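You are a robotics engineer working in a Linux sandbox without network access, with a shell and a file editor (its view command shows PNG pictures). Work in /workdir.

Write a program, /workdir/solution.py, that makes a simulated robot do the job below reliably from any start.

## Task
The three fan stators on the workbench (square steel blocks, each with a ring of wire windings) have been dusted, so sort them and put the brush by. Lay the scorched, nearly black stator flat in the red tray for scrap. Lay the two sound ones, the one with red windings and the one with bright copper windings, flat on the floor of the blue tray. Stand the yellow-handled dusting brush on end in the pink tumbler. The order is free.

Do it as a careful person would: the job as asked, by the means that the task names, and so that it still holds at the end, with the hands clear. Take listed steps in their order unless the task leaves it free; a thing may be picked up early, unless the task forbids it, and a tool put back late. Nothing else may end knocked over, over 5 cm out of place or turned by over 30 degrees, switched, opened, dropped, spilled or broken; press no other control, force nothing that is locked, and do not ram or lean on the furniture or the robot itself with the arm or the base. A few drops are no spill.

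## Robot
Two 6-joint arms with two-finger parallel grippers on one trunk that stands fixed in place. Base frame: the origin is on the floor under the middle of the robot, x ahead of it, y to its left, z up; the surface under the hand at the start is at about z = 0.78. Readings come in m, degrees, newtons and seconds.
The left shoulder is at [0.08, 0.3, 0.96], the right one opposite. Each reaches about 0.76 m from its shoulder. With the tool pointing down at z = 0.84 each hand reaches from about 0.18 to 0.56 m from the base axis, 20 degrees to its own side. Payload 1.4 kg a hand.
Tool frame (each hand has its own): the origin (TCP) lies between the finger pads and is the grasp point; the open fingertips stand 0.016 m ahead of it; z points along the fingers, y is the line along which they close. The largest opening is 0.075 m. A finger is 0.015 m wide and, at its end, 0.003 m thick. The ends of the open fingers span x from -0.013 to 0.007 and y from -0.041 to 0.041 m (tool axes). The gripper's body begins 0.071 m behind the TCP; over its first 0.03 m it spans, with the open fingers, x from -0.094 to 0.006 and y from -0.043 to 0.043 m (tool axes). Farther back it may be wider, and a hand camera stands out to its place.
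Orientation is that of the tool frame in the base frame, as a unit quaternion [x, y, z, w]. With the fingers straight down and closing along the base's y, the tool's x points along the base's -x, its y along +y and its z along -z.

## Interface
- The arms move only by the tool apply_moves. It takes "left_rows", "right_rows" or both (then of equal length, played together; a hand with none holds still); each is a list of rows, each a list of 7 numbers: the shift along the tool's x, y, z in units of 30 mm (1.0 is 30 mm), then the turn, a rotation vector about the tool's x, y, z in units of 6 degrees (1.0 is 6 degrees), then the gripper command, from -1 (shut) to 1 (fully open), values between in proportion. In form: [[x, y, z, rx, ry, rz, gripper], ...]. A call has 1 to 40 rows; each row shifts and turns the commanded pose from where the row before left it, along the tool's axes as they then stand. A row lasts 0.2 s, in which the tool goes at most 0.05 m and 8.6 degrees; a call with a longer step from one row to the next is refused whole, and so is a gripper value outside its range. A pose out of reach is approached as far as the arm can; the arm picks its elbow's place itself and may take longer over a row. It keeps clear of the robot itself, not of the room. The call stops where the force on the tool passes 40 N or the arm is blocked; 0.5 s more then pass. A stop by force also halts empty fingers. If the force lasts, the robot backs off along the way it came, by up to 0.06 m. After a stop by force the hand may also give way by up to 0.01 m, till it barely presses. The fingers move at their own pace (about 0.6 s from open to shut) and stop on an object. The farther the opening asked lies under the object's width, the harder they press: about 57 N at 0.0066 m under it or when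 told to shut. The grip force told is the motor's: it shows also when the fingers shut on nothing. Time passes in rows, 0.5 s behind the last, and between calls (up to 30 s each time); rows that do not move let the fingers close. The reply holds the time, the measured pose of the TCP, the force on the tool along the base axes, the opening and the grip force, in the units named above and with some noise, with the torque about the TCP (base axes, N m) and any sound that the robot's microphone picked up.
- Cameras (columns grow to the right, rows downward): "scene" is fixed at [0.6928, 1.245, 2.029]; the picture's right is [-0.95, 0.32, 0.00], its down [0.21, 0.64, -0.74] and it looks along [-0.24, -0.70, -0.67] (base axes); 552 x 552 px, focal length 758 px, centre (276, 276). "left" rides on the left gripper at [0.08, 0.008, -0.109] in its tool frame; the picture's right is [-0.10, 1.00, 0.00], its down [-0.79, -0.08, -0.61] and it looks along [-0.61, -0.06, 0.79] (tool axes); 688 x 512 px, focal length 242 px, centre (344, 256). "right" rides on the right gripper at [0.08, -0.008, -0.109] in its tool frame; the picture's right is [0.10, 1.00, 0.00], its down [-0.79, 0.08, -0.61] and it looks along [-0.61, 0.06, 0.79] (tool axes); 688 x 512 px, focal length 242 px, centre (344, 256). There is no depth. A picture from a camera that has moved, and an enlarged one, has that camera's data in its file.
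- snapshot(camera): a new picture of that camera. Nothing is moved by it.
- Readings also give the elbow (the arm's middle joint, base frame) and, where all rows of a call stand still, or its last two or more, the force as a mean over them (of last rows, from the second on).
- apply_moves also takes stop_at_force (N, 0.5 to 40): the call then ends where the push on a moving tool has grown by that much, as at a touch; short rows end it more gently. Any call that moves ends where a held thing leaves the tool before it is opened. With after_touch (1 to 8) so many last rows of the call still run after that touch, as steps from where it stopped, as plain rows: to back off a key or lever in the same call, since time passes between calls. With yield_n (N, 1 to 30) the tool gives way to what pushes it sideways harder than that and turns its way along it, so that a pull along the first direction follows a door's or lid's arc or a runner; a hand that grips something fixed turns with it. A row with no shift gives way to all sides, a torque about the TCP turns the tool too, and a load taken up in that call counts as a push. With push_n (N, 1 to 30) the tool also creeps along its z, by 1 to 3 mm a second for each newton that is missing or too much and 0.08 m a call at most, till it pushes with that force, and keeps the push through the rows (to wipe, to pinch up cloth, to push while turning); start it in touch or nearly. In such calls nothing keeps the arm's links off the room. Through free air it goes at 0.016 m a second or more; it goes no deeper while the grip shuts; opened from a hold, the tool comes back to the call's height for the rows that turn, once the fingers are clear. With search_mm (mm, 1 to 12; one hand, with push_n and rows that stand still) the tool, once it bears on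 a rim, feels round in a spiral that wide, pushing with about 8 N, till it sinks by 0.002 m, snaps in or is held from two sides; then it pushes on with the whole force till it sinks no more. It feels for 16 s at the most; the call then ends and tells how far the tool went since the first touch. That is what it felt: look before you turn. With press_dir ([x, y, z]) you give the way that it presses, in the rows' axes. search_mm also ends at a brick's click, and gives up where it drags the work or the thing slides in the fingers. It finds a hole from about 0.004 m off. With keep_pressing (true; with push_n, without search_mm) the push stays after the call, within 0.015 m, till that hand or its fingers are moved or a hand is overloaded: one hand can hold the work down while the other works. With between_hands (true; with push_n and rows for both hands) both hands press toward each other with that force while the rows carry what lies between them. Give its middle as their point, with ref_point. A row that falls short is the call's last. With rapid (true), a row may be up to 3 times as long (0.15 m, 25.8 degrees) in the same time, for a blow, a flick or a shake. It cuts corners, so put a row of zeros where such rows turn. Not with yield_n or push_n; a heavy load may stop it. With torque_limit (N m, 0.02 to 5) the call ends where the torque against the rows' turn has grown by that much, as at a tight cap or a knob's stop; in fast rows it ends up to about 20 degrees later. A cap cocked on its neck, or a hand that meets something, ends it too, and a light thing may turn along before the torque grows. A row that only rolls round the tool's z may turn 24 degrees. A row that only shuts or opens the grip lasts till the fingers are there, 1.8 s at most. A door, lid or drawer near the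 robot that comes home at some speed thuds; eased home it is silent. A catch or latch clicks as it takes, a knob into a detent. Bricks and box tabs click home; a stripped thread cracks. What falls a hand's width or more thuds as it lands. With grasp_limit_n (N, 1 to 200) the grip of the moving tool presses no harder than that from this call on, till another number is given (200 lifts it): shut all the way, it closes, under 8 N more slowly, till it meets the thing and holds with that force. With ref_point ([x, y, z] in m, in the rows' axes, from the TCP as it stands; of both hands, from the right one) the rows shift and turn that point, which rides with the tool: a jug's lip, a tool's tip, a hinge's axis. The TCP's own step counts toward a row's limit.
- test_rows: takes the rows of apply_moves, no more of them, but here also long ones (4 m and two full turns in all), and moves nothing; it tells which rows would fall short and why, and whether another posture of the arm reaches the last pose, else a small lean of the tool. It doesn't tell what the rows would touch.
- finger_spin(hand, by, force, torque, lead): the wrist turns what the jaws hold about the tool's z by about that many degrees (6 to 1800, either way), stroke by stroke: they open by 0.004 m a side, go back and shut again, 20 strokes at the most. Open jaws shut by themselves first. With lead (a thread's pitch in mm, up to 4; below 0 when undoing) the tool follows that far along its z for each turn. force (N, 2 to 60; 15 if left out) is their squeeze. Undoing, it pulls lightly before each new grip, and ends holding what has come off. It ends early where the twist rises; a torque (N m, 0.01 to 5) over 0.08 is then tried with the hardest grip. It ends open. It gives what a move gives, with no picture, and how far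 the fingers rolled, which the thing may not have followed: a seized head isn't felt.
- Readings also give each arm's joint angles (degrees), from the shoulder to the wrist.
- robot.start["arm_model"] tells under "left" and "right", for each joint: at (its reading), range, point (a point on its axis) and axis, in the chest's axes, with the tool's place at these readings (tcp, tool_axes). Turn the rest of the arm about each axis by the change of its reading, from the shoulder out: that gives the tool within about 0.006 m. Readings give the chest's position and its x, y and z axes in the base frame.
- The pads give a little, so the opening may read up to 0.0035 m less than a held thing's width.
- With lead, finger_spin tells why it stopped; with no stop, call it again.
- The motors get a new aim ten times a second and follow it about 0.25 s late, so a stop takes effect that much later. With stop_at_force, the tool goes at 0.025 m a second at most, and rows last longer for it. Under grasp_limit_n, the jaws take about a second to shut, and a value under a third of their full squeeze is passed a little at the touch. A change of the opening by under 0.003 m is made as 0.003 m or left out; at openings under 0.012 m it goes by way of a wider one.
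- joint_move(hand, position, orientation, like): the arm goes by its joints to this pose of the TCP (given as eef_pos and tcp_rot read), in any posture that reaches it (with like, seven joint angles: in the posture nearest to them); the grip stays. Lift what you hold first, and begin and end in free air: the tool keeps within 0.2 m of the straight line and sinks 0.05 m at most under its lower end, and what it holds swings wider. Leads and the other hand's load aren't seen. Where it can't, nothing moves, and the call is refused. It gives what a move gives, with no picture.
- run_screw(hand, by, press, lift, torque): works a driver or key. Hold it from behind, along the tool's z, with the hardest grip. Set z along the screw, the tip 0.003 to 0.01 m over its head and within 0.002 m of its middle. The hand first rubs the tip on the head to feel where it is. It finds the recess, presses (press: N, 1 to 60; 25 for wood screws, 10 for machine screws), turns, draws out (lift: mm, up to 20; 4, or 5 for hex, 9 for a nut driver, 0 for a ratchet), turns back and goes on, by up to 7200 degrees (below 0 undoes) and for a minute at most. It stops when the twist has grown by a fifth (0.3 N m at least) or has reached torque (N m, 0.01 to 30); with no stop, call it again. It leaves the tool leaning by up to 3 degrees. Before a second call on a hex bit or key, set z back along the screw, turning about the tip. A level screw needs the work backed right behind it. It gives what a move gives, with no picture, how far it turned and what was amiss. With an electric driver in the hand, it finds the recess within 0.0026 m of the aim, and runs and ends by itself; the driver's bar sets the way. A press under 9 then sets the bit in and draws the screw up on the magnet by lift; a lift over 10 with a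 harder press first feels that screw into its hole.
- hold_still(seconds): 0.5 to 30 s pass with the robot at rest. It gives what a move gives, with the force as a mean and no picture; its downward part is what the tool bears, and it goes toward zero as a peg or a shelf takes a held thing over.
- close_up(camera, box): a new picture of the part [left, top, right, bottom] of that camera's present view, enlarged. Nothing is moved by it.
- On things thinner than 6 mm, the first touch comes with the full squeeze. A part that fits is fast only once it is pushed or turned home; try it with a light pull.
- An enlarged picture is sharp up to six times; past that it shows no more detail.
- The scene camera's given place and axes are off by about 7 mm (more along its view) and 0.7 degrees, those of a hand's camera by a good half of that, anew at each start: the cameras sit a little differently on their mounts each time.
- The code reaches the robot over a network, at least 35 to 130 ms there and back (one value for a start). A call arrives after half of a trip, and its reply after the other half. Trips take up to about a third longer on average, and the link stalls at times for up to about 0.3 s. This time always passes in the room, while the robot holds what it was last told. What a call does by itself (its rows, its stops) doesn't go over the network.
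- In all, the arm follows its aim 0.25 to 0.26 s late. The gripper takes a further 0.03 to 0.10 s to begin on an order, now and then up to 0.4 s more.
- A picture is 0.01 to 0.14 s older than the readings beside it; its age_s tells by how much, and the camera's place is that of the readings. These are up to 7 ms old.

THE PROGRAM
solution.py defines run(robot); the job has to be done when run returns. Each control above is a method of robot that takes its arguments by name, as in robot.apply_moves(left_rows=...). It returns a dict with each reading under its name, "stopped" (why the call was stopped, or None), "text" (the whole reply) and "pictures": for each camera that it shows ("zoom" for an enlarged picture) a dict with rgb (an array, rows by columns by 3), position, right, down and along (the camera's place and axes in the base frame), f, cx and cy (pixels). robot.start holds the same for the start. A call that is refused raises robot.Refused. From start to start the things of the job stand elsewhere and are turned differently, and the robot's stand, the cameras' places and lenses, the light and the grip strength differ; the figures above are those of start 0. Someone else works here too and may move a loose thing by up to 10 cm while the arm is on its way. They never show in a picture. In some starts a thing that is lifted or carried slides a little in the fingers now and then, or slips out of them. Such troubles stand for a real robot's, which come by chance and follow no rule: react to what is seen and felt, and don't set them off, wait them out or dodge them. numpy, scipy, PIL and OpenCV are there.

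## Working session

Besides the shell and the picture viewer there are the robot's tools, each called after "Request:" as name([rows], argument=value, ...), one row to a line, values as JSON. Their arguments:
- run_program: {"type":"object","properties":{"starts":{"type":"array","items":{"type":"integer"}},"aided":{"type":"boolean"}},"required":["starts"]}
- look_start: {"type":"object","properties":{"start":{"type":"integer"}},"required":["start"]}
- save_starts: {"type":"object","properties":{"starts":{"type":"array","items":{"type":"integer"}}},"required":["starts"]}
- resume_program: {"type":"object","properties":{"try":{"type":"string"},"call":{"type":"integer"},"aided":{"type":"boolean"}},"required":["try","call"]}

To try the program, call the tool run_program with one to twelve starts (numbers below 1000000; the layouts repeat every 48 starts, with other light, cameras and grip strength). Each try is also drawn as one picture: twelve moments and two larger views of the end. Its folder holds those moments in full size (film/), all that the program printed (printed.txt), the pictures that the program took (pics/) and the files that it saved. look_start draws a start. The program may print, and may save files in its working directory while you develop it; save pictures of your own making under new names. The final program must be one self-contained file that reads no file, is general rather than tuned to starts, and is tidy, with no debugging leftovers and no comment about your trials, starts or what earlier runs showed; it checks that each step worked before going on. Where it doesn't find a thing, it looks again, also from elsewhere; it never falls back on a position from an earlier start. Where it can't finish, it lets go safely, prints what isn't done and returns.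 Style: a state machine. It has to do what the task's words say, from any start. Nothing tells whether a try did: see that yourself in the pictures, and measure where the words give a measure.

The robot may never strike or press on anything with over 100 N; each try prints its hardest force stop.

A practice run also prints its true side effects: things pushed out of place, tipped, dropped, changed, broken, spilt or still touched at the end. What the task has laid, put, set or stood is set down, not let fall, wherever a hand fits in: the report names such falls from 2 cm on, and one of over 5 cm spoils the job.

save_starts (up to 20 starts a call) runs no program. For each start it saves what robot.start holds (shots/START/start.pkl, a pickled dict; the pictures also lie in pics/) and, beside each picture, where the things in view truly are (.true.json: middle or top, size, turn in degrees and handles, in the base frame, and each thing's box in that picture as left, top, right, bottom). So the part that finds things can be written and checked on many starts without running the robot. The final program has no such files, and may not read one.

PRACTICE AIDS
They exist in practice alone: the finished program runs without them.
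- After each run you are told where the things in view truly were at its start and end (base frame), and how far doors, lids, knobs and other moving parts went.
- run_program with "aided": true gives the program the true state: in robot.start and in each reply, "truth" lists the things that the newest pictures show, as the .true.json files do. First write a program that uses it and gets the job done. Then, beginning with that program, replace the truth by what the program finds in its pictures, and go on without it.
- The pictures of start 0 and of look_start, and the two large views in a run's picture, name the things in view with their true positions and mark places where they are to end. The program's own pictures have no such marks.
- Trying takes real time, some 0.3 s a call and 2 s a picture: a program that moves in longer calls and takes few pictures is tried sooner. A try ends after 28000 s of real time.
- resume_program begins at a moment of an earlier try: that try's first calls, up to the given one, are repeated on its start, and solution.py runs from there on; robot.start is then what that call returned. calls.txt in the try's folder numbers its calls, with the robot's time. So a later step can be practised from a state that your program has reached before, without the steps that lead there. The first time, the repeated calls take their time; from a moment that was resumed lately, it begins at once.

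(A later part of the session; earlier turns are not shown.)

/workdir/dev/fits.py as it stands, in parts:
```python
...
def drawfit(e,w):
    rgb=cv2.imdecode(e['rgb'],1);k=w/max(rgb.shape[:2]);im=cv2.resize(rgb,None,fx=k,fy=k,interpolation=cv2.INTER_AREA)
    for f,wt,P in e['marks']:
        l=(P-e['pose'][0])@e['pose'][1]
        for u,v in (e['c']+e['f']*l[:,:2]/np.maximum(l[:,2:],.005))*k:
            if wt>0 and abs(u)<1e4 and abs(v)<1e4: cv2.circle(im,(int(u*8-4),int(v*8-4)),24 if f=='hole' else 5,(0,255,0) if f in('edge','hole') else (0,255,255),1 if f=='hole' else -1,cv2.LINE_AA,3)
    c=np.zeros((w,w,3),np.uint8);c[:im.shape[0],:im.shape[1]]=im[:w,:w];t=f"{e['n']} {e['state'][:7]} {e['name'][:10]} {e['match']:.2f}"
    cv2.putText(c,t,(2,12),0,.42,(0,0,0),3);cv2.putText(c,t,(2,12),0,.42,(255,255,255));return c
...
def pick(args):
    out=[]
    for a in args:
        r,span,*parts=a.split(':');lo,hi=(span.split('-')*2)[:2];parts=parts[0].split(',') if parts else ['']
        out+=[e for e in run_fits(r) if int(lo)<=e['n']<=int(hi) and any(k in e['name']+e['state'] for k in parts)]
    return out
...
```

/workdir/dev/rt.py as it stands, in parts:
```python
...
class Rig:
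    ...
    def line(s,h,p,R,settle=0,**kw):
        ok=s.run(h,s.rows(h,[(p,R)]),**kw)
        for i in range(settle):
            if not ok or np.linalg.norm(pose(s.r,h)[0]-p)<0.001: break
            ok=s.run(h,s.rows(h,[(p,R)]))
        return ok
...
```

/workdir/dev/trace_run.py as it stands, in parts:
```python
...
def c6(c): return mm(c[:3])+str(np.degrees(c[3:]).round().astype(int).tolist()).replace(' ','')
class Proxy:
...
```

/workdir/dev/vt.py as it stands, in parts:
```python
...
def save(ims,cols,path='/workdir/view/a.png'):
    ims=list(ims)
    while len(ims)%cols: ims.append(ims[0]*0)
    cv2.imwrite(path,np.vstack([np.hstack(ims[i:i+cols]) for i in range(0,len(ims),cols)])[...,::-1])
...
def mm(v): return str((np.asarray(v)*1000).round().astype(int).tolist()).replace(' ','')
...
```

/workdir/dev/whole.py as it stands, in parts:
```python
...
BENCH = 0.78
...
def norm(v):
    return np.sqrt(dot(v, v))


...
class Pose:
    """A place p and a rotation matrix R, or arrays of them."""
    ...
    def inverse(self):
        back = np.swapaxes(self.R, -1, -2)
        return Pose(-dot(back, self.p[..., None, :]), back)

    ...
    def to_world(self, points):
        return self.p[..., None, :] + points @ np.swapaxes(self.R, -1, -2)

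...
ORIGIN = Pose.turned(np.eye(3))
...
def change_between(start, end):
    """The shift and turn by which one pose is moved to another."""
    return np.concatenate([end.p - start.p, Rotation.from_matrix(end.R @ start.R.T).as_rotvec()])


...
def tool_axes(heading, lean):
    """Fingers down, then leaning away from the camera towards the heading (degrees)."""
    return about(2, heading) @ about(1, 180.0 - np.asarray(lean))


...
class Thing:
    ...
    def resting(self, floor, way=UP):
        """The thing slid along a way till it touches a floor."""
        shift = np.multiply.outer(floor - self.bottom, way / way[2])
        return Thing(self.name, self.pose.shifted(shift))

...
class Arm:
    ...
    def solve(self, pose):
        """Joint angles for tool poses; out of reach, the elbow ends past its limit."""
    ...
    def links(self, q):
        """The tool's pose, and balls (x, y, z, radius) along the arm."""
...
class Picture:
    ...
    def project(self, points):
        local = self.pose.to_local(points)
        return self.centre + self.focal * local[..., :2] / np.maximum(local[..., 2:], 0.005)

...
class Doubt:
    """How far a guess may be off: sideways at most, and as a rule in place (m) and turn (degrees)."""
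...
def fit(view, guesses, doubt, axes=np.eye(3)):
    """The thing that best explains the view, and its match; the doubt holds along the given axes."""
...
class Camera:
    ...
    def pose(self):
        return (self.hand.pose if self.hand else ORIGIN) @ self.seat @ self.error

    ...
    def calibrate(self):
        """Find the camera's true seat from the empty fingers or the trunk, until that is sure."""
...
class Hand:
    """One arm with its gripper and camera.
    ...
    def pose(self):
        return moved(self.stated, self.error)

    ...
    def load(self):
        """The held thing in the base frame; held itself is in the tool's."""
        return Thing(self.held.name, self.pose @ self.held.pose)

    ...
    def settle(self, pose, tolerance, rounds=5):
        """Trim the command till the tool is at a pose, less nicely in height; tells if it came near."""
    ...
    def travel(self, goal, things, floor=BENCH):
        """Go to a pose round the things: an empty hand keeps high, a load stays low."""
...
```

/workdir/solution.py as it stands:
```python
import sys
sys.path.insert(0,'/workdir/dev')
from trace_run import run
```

```bash
cd /workdir/dev; python3 brief.py '021*'; sed -n '/move brush/,/SEARCH/p' ../runs/021_start103/trace.txt | grep -v "fit brush" | cut -c1-130
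```

```text
== 021_start101

16 red stator right cost 0.4 lean 20 grip [0,0,4]  to blue tray | g599 29CAR t2/-6 REL[-6,-2,1]
54 scorched stator left cost 0.5 lean 0 grip [0,0,4]  to red tray | g618 65CAR t0/-6 REL[5,-2,2]
88 copper stator right cost 2.3 lean 45 grip [0,0,4]  to blue tray | g624 106CAR t-2/-6 REL[8,-6,2]
139 brush right cost 1.7 lean 10 grip [33,0,12]  to tumbler | t2/-11 g251 156<STOP stopped in row 7 (right hand): the held thing left the tool; the > 156REC
168 brush right cost 2.1 lean 5 grip [35,0,11]  to tumbler | t5/-11 g251 183CAR sb:T[24,1,-30][7,1,2] t-14/-28 REL[-5,-3,-8]
== 021_start103

14 red stator right cost 0.4 lean 20 grip [0,0,4]  to blue tray | g598 27CAR t3/-6 REL[-12,1,0]
50 scorched stator left cost 0.5 lean 0 grip [0,0,4]  to red tray | g62 65CAR t-4/-6 REL[-8,5,0]
89 copper stator right cost 1.8 lean 25 grip [0,0,4]  to blue tray | g62 102CAR t0/-6 REL[-1,2,1]
125 brush left cost 2.7 lean 20 grip [41,0,12]  to tumbler | t0/-9 g248 141CAR sb:T[-16,-28,-14][-15,-26,-29] t-45/-52 REL[12,37,-5] 176found6s: 208found5l:blutr[22,-29],redst[20,-15],scost[-1,-484],copst[24,-58]tilt41,brubr[19,-7] 229found4l:blutr[90,-133],redst[8,-13],copst[18,-20],brubr[12,6] 246found4r:blutr[10,1],brubr[-28,-46]tilt23 281found6l:redtr[10,1],blutr[36,13],redst[35,17]tilt26,copst[120,2],brubr[2,63]tilt25 289found1r:blutr[403,-331] 300found0l:
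== 021_start104

13 red stator right cost 0.5 lean 25 grip [0,0,4]  to blue tray | g603 24CAR t0/-6 REL[-1,4,0]
49 scorched stator left cost 1.0 lean 30 grip [0,0,4]  to red tray | g619 60CAR t2/-6 REL[-1,3,1]
85 brush right cost 1.3 lean 5 grip [35,0,11]  to tumbler | t1/-11 g253 100CAR sb:T[-4,4,-5][1,4,4] t-14/-25 REL[4,-2,-8] 132found7s:brubr[1,11]tilt74
132 copper stator right cost 3.8 lean 50 grip [-16,0,4]  to blue tray | g624 143CAR t-1/-6 REL[0,3,1] 170found7s:brubr[1,10]tilt74
== 021_start105

14 scorched stator left cost 0.5 lean 0 grip [0,0,4]  to red tray | g622 30CAR t0/-6 REL[1,2,1]
58 copper stator right cost 0.8 lean 35 grip [0,0,4]  to blue tray | g619 74CAR 76<STOP stopped in row 9 (right hand): the held thing left the tool; the > 76REC
88 red stator right cost 0.5 lean 25 grip [0,0,4]  to blue tray | g601 98CAR t-1/-6 REL[4,0,3]
123 copper stator right cost 2.0 lean 10 grip [0,0,4]  to blue tray | g619 137CAR t-2/-6 REL[0,-10,2]
180 brush right cost 0.4 lean -5 grip [37,0,11]  to tumbler | t6/-10 g25 192CAR sb:T[-1,-1,-5][1,0,-1] t-18/-33 REL[6,-1,-9]
== 021_start107

13 red stator right cost 0.5 lean 25 grip [0,0,4]  to blue tray | g599 26CAR t0/-6 REL[3,13,2]
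51 scorched stator left cost 0.5 lean 5 grip [0,0,4]  to red tray | g619 66CAR t-4/-6 REL[0,-2,1]
91 copper stator right cost 2.4 lean 40 grip [0,0,4]  to blue tray | g619 105CAR 109load[1,-1,0][1,6,0]gap0.0619 t-2/-6 REL[7,-4,2]
132 brush right cost 1.2 lean -15 grip [40,0,12]  to tumbler | t5/-6 g25 146CAR sb:T[2,11,-20][-3,6,-9] t-24/-32 REL[5,-7,-8]
== 021_start111

13 scorched stator left cost 1.7 lean 25 grip [-16,0,4]  to red tray | g618 24CAR t-2/-6 REL[-5,-1,1]
48 copper stator right cost 0.8 lean 35 grip [0,0,4]  to blue tray | g621 60CAR 61load[-1,0,1][-1,7,1]gap0.0621 64load[-1,0,1][-1,7,1]gap0.0621 t-2/-6 REL[-4,-1,3]
83 brush right cost 1.4 lean 5 grip [35,0,11]  to tumbler | t2/-10 g252 99CAR sb:T[13,5,-14][4,7,6] t-12/-25 REL[-1,-9,-8]
132 red stator right cost 3.9 lean 45 grip [-12,-7,21] DRAG [-72,-19] to None | g t-6/-20
164 red stator right cost 1.3 lean 35 grip [0,0,4]  to blue tray | g6 180CAR t-4/-6 REL[-2,-4,1]
125 134.8   move brush left cost 2.7 lean 20 grip [41,0,12]  to tumbler
125 134.8 APPROACH
128 144.1   sight brush True err [-11,10,-8][0,-2,-1]
131 146.3   sight brush True err [-10,8,-7][0,-2,-2]
135 149.7 GRASP
139 153.8   touch 0 trim -9
140 155.3   gap 0.0248
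141 157.2   settle True [0,0,10][0,0,0] trim [2,-2,0][-1,-1,0]
141 157.2 CARRY
142 157.2   load True [0,0,0][0,0,0] gap 0.0248 tr [9,-1,0]
143 162.1 AIM_BRUSH
144 162.1   fit tumbler 0.78 d [0,0,0]
145 162.1   fit tumbler 0.74 d [-14,6,51]
145 162.1   sight tumbler True err [8,-12,-14][1,-1,0]
147 166.6   load True [0,0,0][0,0,0] gap 0.0248 tr [9,-10,-29]
148 166.6   sight_brush True err [-16,-28,-14][1,-1,0] vs truth [-15,-26,-29]
150 168.4   fit tumbler 0.68 d [1,0,0]
150 168.4 STAND_BRUSH
155 174.1   settle True [0,1,-9][0,0,0] trim [-5,4,-22][5,5,1]
156 174.1   fit tumbler 0.50 d [-1,3,0]
162 180.1   touch -45 trim -52
162 180.1 RELEASE z [-37] true [12,37,-5]
165 184.4 SURVEY
176 189.2   found scene redtr[2,-1] blutr[5,-3] scost[1,-3] redst[3,-3] copst[4,-2] brubr[3,-2]
176 189.2 SEARCH
```

```bash
cd /workdir/dev; python3 - <<'EOF'
from vt import *
import fits
for r,lo,hi in(('021_start103',141,162),('017_start123',26,36),('021_start107',146,156),('021_start111',99,108)):
    print(r)
    for n,s,f,q in pickle.load(open(f'../runs/{r}/forces.pkl','rb')):
        if lo<=n<=hi and (r.endswith('103') or s!='stand_brush'): print(' ',n,s,np.round(f).astype(int),np.round(q).astype(int))
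F=fits.pick(['021_start103:142-156']);F=[F[i] for i in(0,4,5,6,10,11,12)]
for e in F: print(e['n'],e['name'],mm(e['p']-e['truth']['centre']))
fits.save([fits.drawfit(e,370) for e in F],4)
EOF
```

```text
021_start103
  141 grasp [ 0  0 -3] [ 54  35   0  91  44 105  55]
  143 carry [-8 -3 -2] [ 5 51  0 43 50 10 35]
  146 aim_brush [-2  0 -2] [ 10  43   0  63  56  27 111]
  149 aim_brush [-9 -1 -2] [  8  50   0  49  66  27 108]
  151 stand_brush [2 0 3] [  8  51   0  62  51  27 107]
  152 stand_brush [4 1 5] [  8  51   0  63  51  26 107]
  153 stand_brush [-4 -1  4] [  8  51   0  62  52  26 107]
  154 stand_brush [7 0 4] [  8  51   0  62  52  26 108]
  155 stand_brush [3 0 4] [  8  51   0  61  54  27 107]
  157 stand_brush [ 0  1 10] [  8  51   0  63  48  25 107]
  158 stand_brush [-1  1  0] [  8  55   0  66  49  30 107]
  159 stand_brush [-2  0  2] [  8  56   0  66  49  31 107]
  160 stand_brush [1 0 2] [  8  56   0  67  48  31 107]
  161 stand_brush [-1  1  2] [  8  56   0  68  47  31 107]
  162 stand_brush [-1  1  2] [  8  57   0  68  46  31 107]
017_start123
  26 grasp [11  5  0] [ 22  58   0  51  67  82 111]
  28 carry [ 2  0 -2] [ 41  37   0  75  -1 101 -86]
  31 aim_brush [1 2 2] [ 34  39   0  73 -12  95   0]
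  32 aim_brush [-5 -4  0] [ 34  39   0  76 -13  94   2]
  35 aim_brush [-10  -6  -2] [ 34  42   0  71 -12  94   2]
  36 aim_brush [-11  -6  -2] [ 34  42   0  70 -11  94   2]
021_start107
  146 grasp [-2 -2 -2] [  46   25    0  113   39  103 -111]
  148 carry [-3 -2 -1] [  31   32    0   78   11   56 -108]
  151 aim_brush [0 0 1] [ 27  35   0  74  -4  48 -13]
  154 aim_brush [-1  0  0] [ 26  35   0  75  -4  48 -13]
  155 aim_brush [0 1 0] [ 26  35   0  75  -3  48 -13]
021_start111
  99 grasp [ 4  2 -1] [24 50  0 67 59 92 29]
  101 carry [ 4  4 -3] [ 42  50   0  61   0 139 -73]
  104 aim_brush [4 4 0] [ 34  44   0  76 -30 134   8]
  105 aim_brush [ 9  7 -1] [ 34  44   0  76 -30 134   8]
  108 aim_brush [-4 -3  0] [ 34  44   0  74 -29 134   8]
142 brush [8,-2,0]
144 tumbler [4,-1,0]
145 tumbler [-11,4,15]
147 brush [11,-12,-30]
148 brush [-4,-12,-12]
150 tumbler [4,-1,0]
156 tumbler [4,-1,-1]
```

View /workdir/view/a.png

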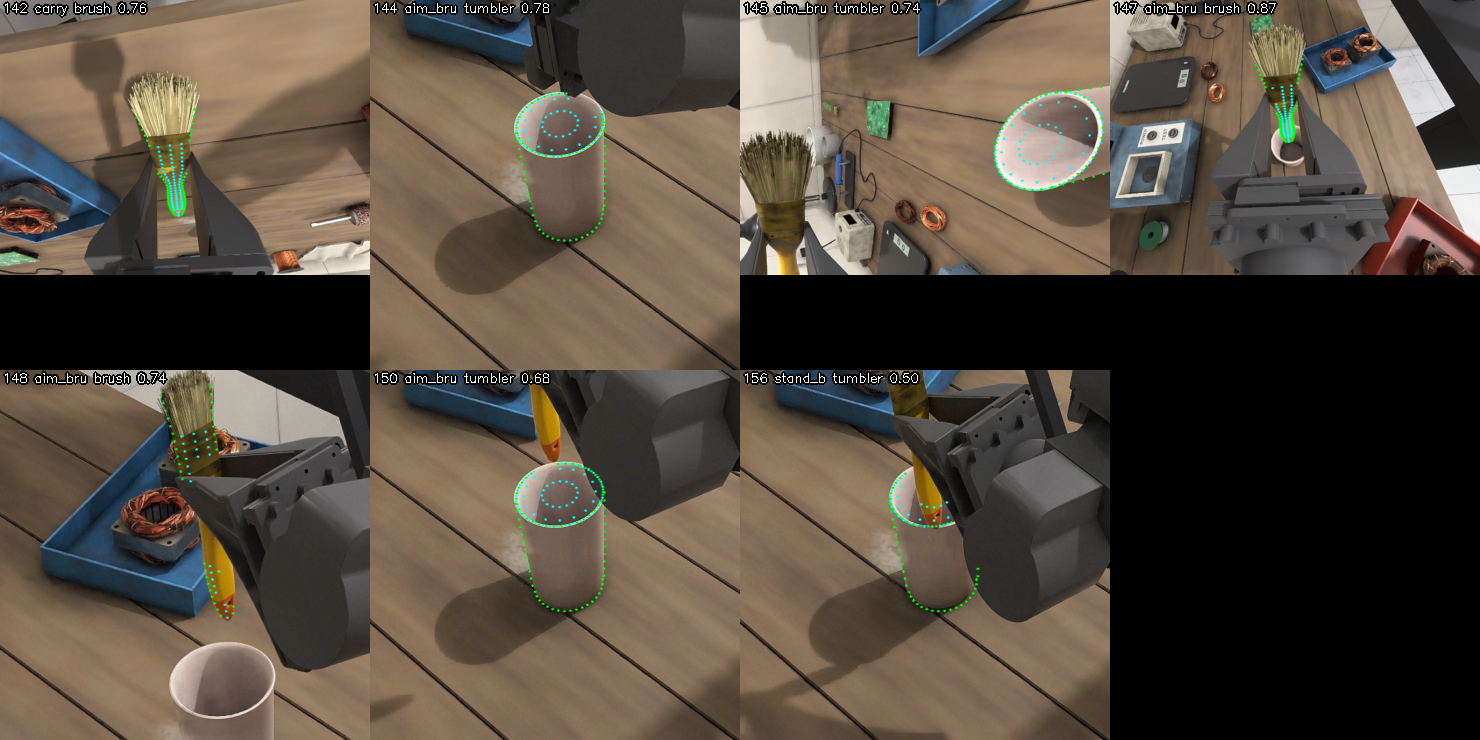

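```bash
cd /workdir/dev; cat > probe1.py <<'EOF'
import numpy as np,whole as W,trace_run as T
from whole import *
def run(robot):
    P=T.Proxy(robot);h=Hand(P,'left');h.opening=0.0
    st=P.start
    import pickle
    # camera seat from the run's own calibration is not kept; calibrate on the shut fingers
    h.camera.calibrate();print('cal',round(h.camera.trust,2),T.c6(change_between(ORIGIN,h.camera.error)))
    tum=Thing('tumbler',Pose(np.array(T.TR['tumbler']['centre'],float),np.eye(3)))
    h.held=Thing('brush',Pose(np.array([-0.0385,0,0.0]),np.eye(3)))
    g=Pose(np.array([0.036,0,0.006*np.sin(np.radians(20))-0.005])-0.016*tool_axes(180.0,20.0)[:,2],tool_axes(180.0,20.0));h.held=Thing('brush',g.inverse())
    for q in ([5,51,43,50,10,35],[10,43,63,56,27,111],[10,43,63,56,27,80],[10,43,63,56,27,50],[10,43,63,56,27,20],[10,43,63,56,40,50],[10,38,63,56,27,50],[10,43,63,56,27,111]):
        q=np.radians([q[0],q[1],q[2],q[3],q[4]-90,q[5]]).astype(float)
        best=None
        for sy in(1,-1):
            for sr in(1,-1):
                t=h.arm.links(q*[1,1,1,1,sy,sr])[0];d=norm(t.p-tum.pose.p)+ (0 if best is None else 0)
        q0=h.arm.solve(h.stated);a=np.radians(h.reading['left_joint angles'])
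        sy=np.sign(q0[4]*(a[5]-np.pi/2));sr=np.sign(q0[5]*a[6])
        goal=h.arm.links(q*[1,1,1,1,sy,sr])[0]
        h.travel(goal,[tum]);h.settle(goal,0.004)
        view=h.camera.view(tum,0.05,[])
        tr=np.array(T.TR['brush']['centre']);line=f"{np.round(h.reading['left_joint angles']).astype(int)} stated-truth {T.mm(h.load.pose.p-tr)}"
        if view:
            seen,m=fit(view,[tum.resting(BENCH+s*0.012) for s in range(-3,4)],Doubt(0.06,0.015,0.012,3.0,0.0))
            h.error=change_between(h.stated,tum.pose@seen.pose.inverse()@h.pose)
            line+=f' m {m:.2f} px {np.round(replace(h.camera.whole,pose=h.camera.pose).project(tum.pose.p))} err {T.c6(h.error)} believed-truth {T.mm(h.load.pose.p-tr)} tumbler seen {T.mm(seen.pose.p-tum.pose.p)}'
        print(line)
EOF
printf "import sys\nsys.path.insert(0,'/workdir/dev')\nfrom probe1 import run\n" > ../solution.py
```

```text
(no output)
```

Request:
resume_program(try="021_start103", call=141, aided=true)

```text
start 103: the program ran to its end; ended at 185 s after 22 calls; force stops 0; side effects: brush bench is still touched; picture: runs/022_start103/film.png
truly, at the start (base frame, m): scorched fan stator middle [0.282, 0.05, 0.802], turned 61.0 degrees; red tray top [0.335, 0.235, 0.783], turned -46.0 degrees; red fan stator middle [0.557, -0.204, 0.799], turned 15.0 degrees; blue tray top [0.357, -0.198, 0.783], turned 17.0 degrees; copper fan stator middle [0.534, -0.093, 0.804], turned -111.0 degrees; yellow dusting brush middle [0.344, -0.025, 0.785], turned 178.0 degrees; pink tumbler middle [0.527, 0.038, 0.829], turned 18.0 degrees; red tray middle [0.335, 0.235, 0.805], turned -46.0 degrees; blue tray middle [0.357, -0.198, 0.794], turned 17.0 degrees; stator bolt middle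 [0.517, 0.35, 0.783], turned -130.0 degrees; fan rotor middle [0.567, 0.251, 0.796], turned -70.0 degrees; fan regulator board middle [0.58, -0.375, 0.788], turned -86.0 degrees; stator bolt middle [0.599, 0.475, 0.783], turned -15.0 degrees; fan capacitor middle [0.55, 0.54, 0.787], turned -30.0 degrees; hank of copper wire middle [0.715, -0.145, 0.786], turned -80.0 degrees; hank of burnt wire middle [0.745, -0.225, 0.786], turned -80.0 degrees
truly, at the end (base frame, m): red fan stator middle [0.387, -0.187, 0.802], turned 16.0 degrees; blue tray top [0.357, -0.198, 0.783], turned 17.0 degrees; copper fan stator middle [0.309, -0.215, 0.806], turned -70.0 degrees; yellow dusting brush middle [0.586, 0.211, 1.019], turned -80.0 degrees; pink tumbler middle [0.527, 0.038, 0.829], turned 18.0 degrees; fan rotor middle [0.567, 0.251, 0.796], turned -70.0 degrees; stator bolt middle [0.585, 0.383, 0.783], turned -60.0 degrees; red tray middle [0.335, 0.235, 0.805], turned -46.0 degrees; stator bolt middle [0.599, 0.475, 0.783], turned -15.0 degrees; test key middle [0.782, -0.022, 0.832], slid to -0.0 (shut 0.0, open 0.002); reel of winding wire middle [0.875, 0.255, 0.805], turned -90.0 degrees; bottom right small parts cabinet drawer middle [0.964, 0.235, 1.009], slid to 0.0 (shut 0.0, open 0.125); third right small parts cabinet drawer middle [0.964, 0.235, 1.082], slid to 0.0 (shut 0.0, open 0.125); bottom third small parts cabinet drawer middle [0.964, 0.332, 1.009], slid to 0.0 (shut 0.0, open 0.125); third third small parts cabinet drawer middle [0.964, 0.332, 1.082], slid to 0.0 (shut 0.0, open 0.125); coil tester middle [0.85, 0.03, 0.835], turned -90.0 degrees
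truly, parts that move: bench scale tare button slides from 0 (shut) to 2 (open) mm: -0 at the start, -0 to -0 on the way, -0 at the end; test key slides from 0 (shut) to 2 (open) mm: -0 at the start, -0 to -0 on the way, -0 at the end; tester power key slides from 0 (shut) to 2 (open) mm: -0 at the start, -0 to -0 on the way, -0 at the end; third right small parts cabinet drawer slides from 0 (shut) to 125 (open) mm: 0 at the start, 0 to 0 on the way, 0 at the end; bottom right small parts cabinet drawer slides from 0 (shut) to 125 (open) mm: 0 at the start, 0 to 0 on the way, 0 at the end; bottom third small parts cabinet drawer slides from 0 (shut) to 125 (open) mm: 0 at the start, 0 to 0 on the way, 0 at the end; third third small parts cabinet drawer slides from 0 (shut) to 125 (open) mm: 0 at the start, 0 to 0 on the way, 0 at the end
cal 0.89 [-4,-5,4][0,0,0]
[-5 49  0 46 46 10 38] stated-truth [16,-1,4] m 0.74 px [611.  46.] err [-1,-4,-9][1,-2,0] believed-truth [15,-4,-4] tumbler seen [-8,1,12]
[-10  44   0  63  56  27 112] stated-truth [-1,5,-16] m 0.84 px [424. 219.] err [-7,-6,-4][2,-2,0] believed-truth [-7,1,-20] tumbler seen [2,0,11]
[-10  43   0  63  55  27  81] stated-truth [7,6,-14] m 0.83 px [445. 176.] err [-6,-6,-5][2,-2,0] believed-truth [2,1,-19] tumbler seen [1,1,11]
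[-10  43   0  63  56  27  51] stated-truth [15,5,-7] m 0.84 px [444. 124.] err [-4,-6,-4][2,-1,0] believed-truth [11,0,-11] tumbler seen [1,1,10]
[-10  43   0  63  55  27  21] stated-truth [18,2,0] m 0.80 px [410.  71.] err [-5,-2,-2][1,-1,0] believed-truth [13,1,-1] tumbler seen [2,-2,6]
[-10  43   0  63  56  39  50] stated-truth [16,8,-7] m 0.81 px [401.  65.] err [-9,-3,-2][1,-1,0] believed-truth [7,6,-9] tumbler seen [7,-1,7]
[-10  39   0  62  57  27  50] stated-truth [15,5,-6] m 0.84 px [463. 122.] err [-3,-7,-5][2,-1,0] believed-truth [12,-1,-10] tumbler seen [-1,0,11]
[-10  43   0  63  56  27 111] stated-truth [-1,4,-17] m 0.84 px [425. 221.] err [-7,-5,-3][1,-2,0] believed-truth [-6,1,-21] tumbler seen [0,-1,10]
```

```bash
cd /workdir/dev; cat > t43.py <<'EOF'
from vt import *
import fits
# rectify lying brushes (scene close-ups, true pose) to a common strip
rows=[]
for d in sorted(glob.glob('../runs/021*'))+sorted(glob.glob('../runs/017*'))[:2]:
    F=pickle.load(open(d+'/fits.pkl','rb'))
    for st in('survey','approach'):
        e=[e for e in F if e['name']=='brush' and e['state']==st and e['match']>.7][-1 if st=='approach' else 0]
        pic=Picture(cv2.imdecode(e['rgb'],1),Pose(*e['pose']),e['f'],e['c']);pose=Pose(e['p'],e['R'])
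        x,y=np.meshgrid(np.arange(-.095,.095,.00025),np.arange(-.0125,.0125,.00025))
        P=pose.to_world(np.stack([x,y,0*x+.004],-1).reshape(-1,3)).reshape(x.shape+(3,))
        im=cv2.remap(pic.rgb,(pic.project(P)-.5).astype(np.float32),None,cv2.INTER_LINEAR)
        for t in range(-90,91,10): cv2.line(im,(int((t+95)*4),0),(int((t+95)*4),16 if t%50==0 else 7),(0,255,0),1)
        rows.append(im)
save(rows,2)
EOF
python3 t43.py
```

```text
(no output)
```

View /workdir/view/a.png

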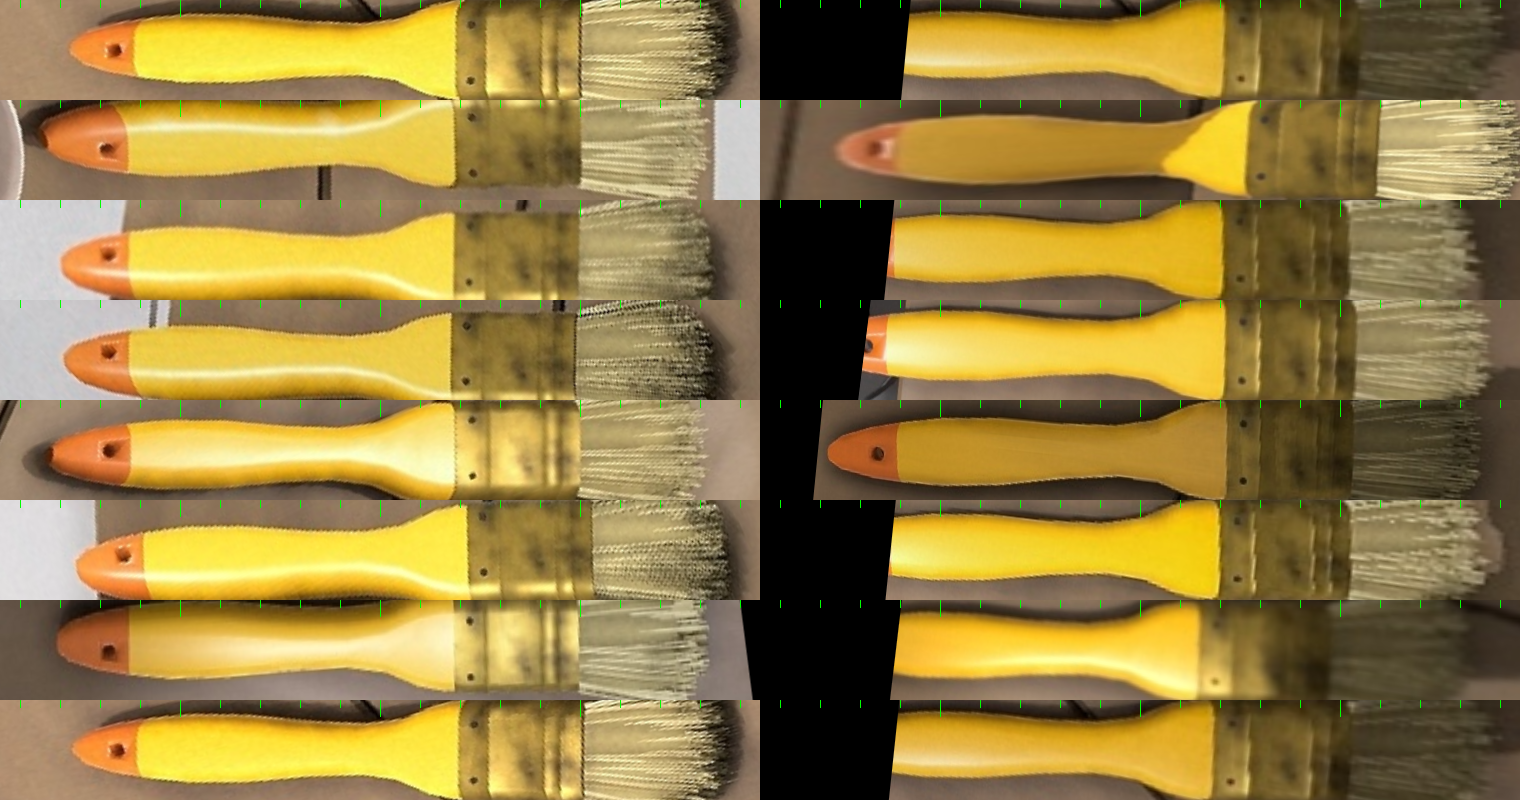

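```bash
cd /workdir/dev; ls; wc -l p*.py; cat mode.txt; cat build.py
```

```text
__pycache__
brief.py
build.py
camfix.pkl
common.py
e1.py
e2.py
e3.py
e4.py
e5.py
e6.py
ed.py
exp1.py
feat0.py
fits.py
kin.py
kin2.py
mode.txt
mont.py
p1_body.py
p2_vision.py
p3_survey.py
p4_hand.py
p5_plan.py
p6_job.py
probe1.py
rt.py
show.py
t1.py
t10.py
t11.py
t12.py
t13.py
t14.py
t15.py
t16.py
t17.py
t18.py
t19.py
t2.py
t20.py
t21.py
t22.py
t23.py
t24.py
t25.py
t26.py
t27.py
t28.py
t29.py
t3.py
t30.py
t31.py
t32.py
t33.py
t34.py
t35.py
t36.py
t37.py
t38.py
t39.py
t4.py
t40.py
t41.py
t42.py
t43.py
t5.py
t6.py
t7.py
t8.py
t9.py
tab.py
tab2.py
trace_run.py
vt.py
whole.py
  355 p1_body.py
  393 p2_vision.py
  220 p3_survey.py
  231 p4_hand.py
  204 p5_plan.py
  374 p6_job.py
   28 probe1.py
 1805 total
all
import sys
parts=['p1_body','p2_vision','p3_survey','p4_hand','p5_plan','p6_job']
out=''
for p in parts:
    s=open(f'/workdir/dev/{p}.py').read()
    out+=s if p==parts[0] else '\n\n'+s.split('#--\n',1)[1].lstrip('\n')
open('/workdir/dev/whole.py','w').write(out)
if 'final' in sys.argv: open('/workdir/solution.py','w').write(out)
else: open('/workdir/solution.py','w').write("import sys\nsys.path.insert(0,'/workdir/dev')\nfrom trace_run import run\n")
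print(len(out.splitlines()),'lines')
```

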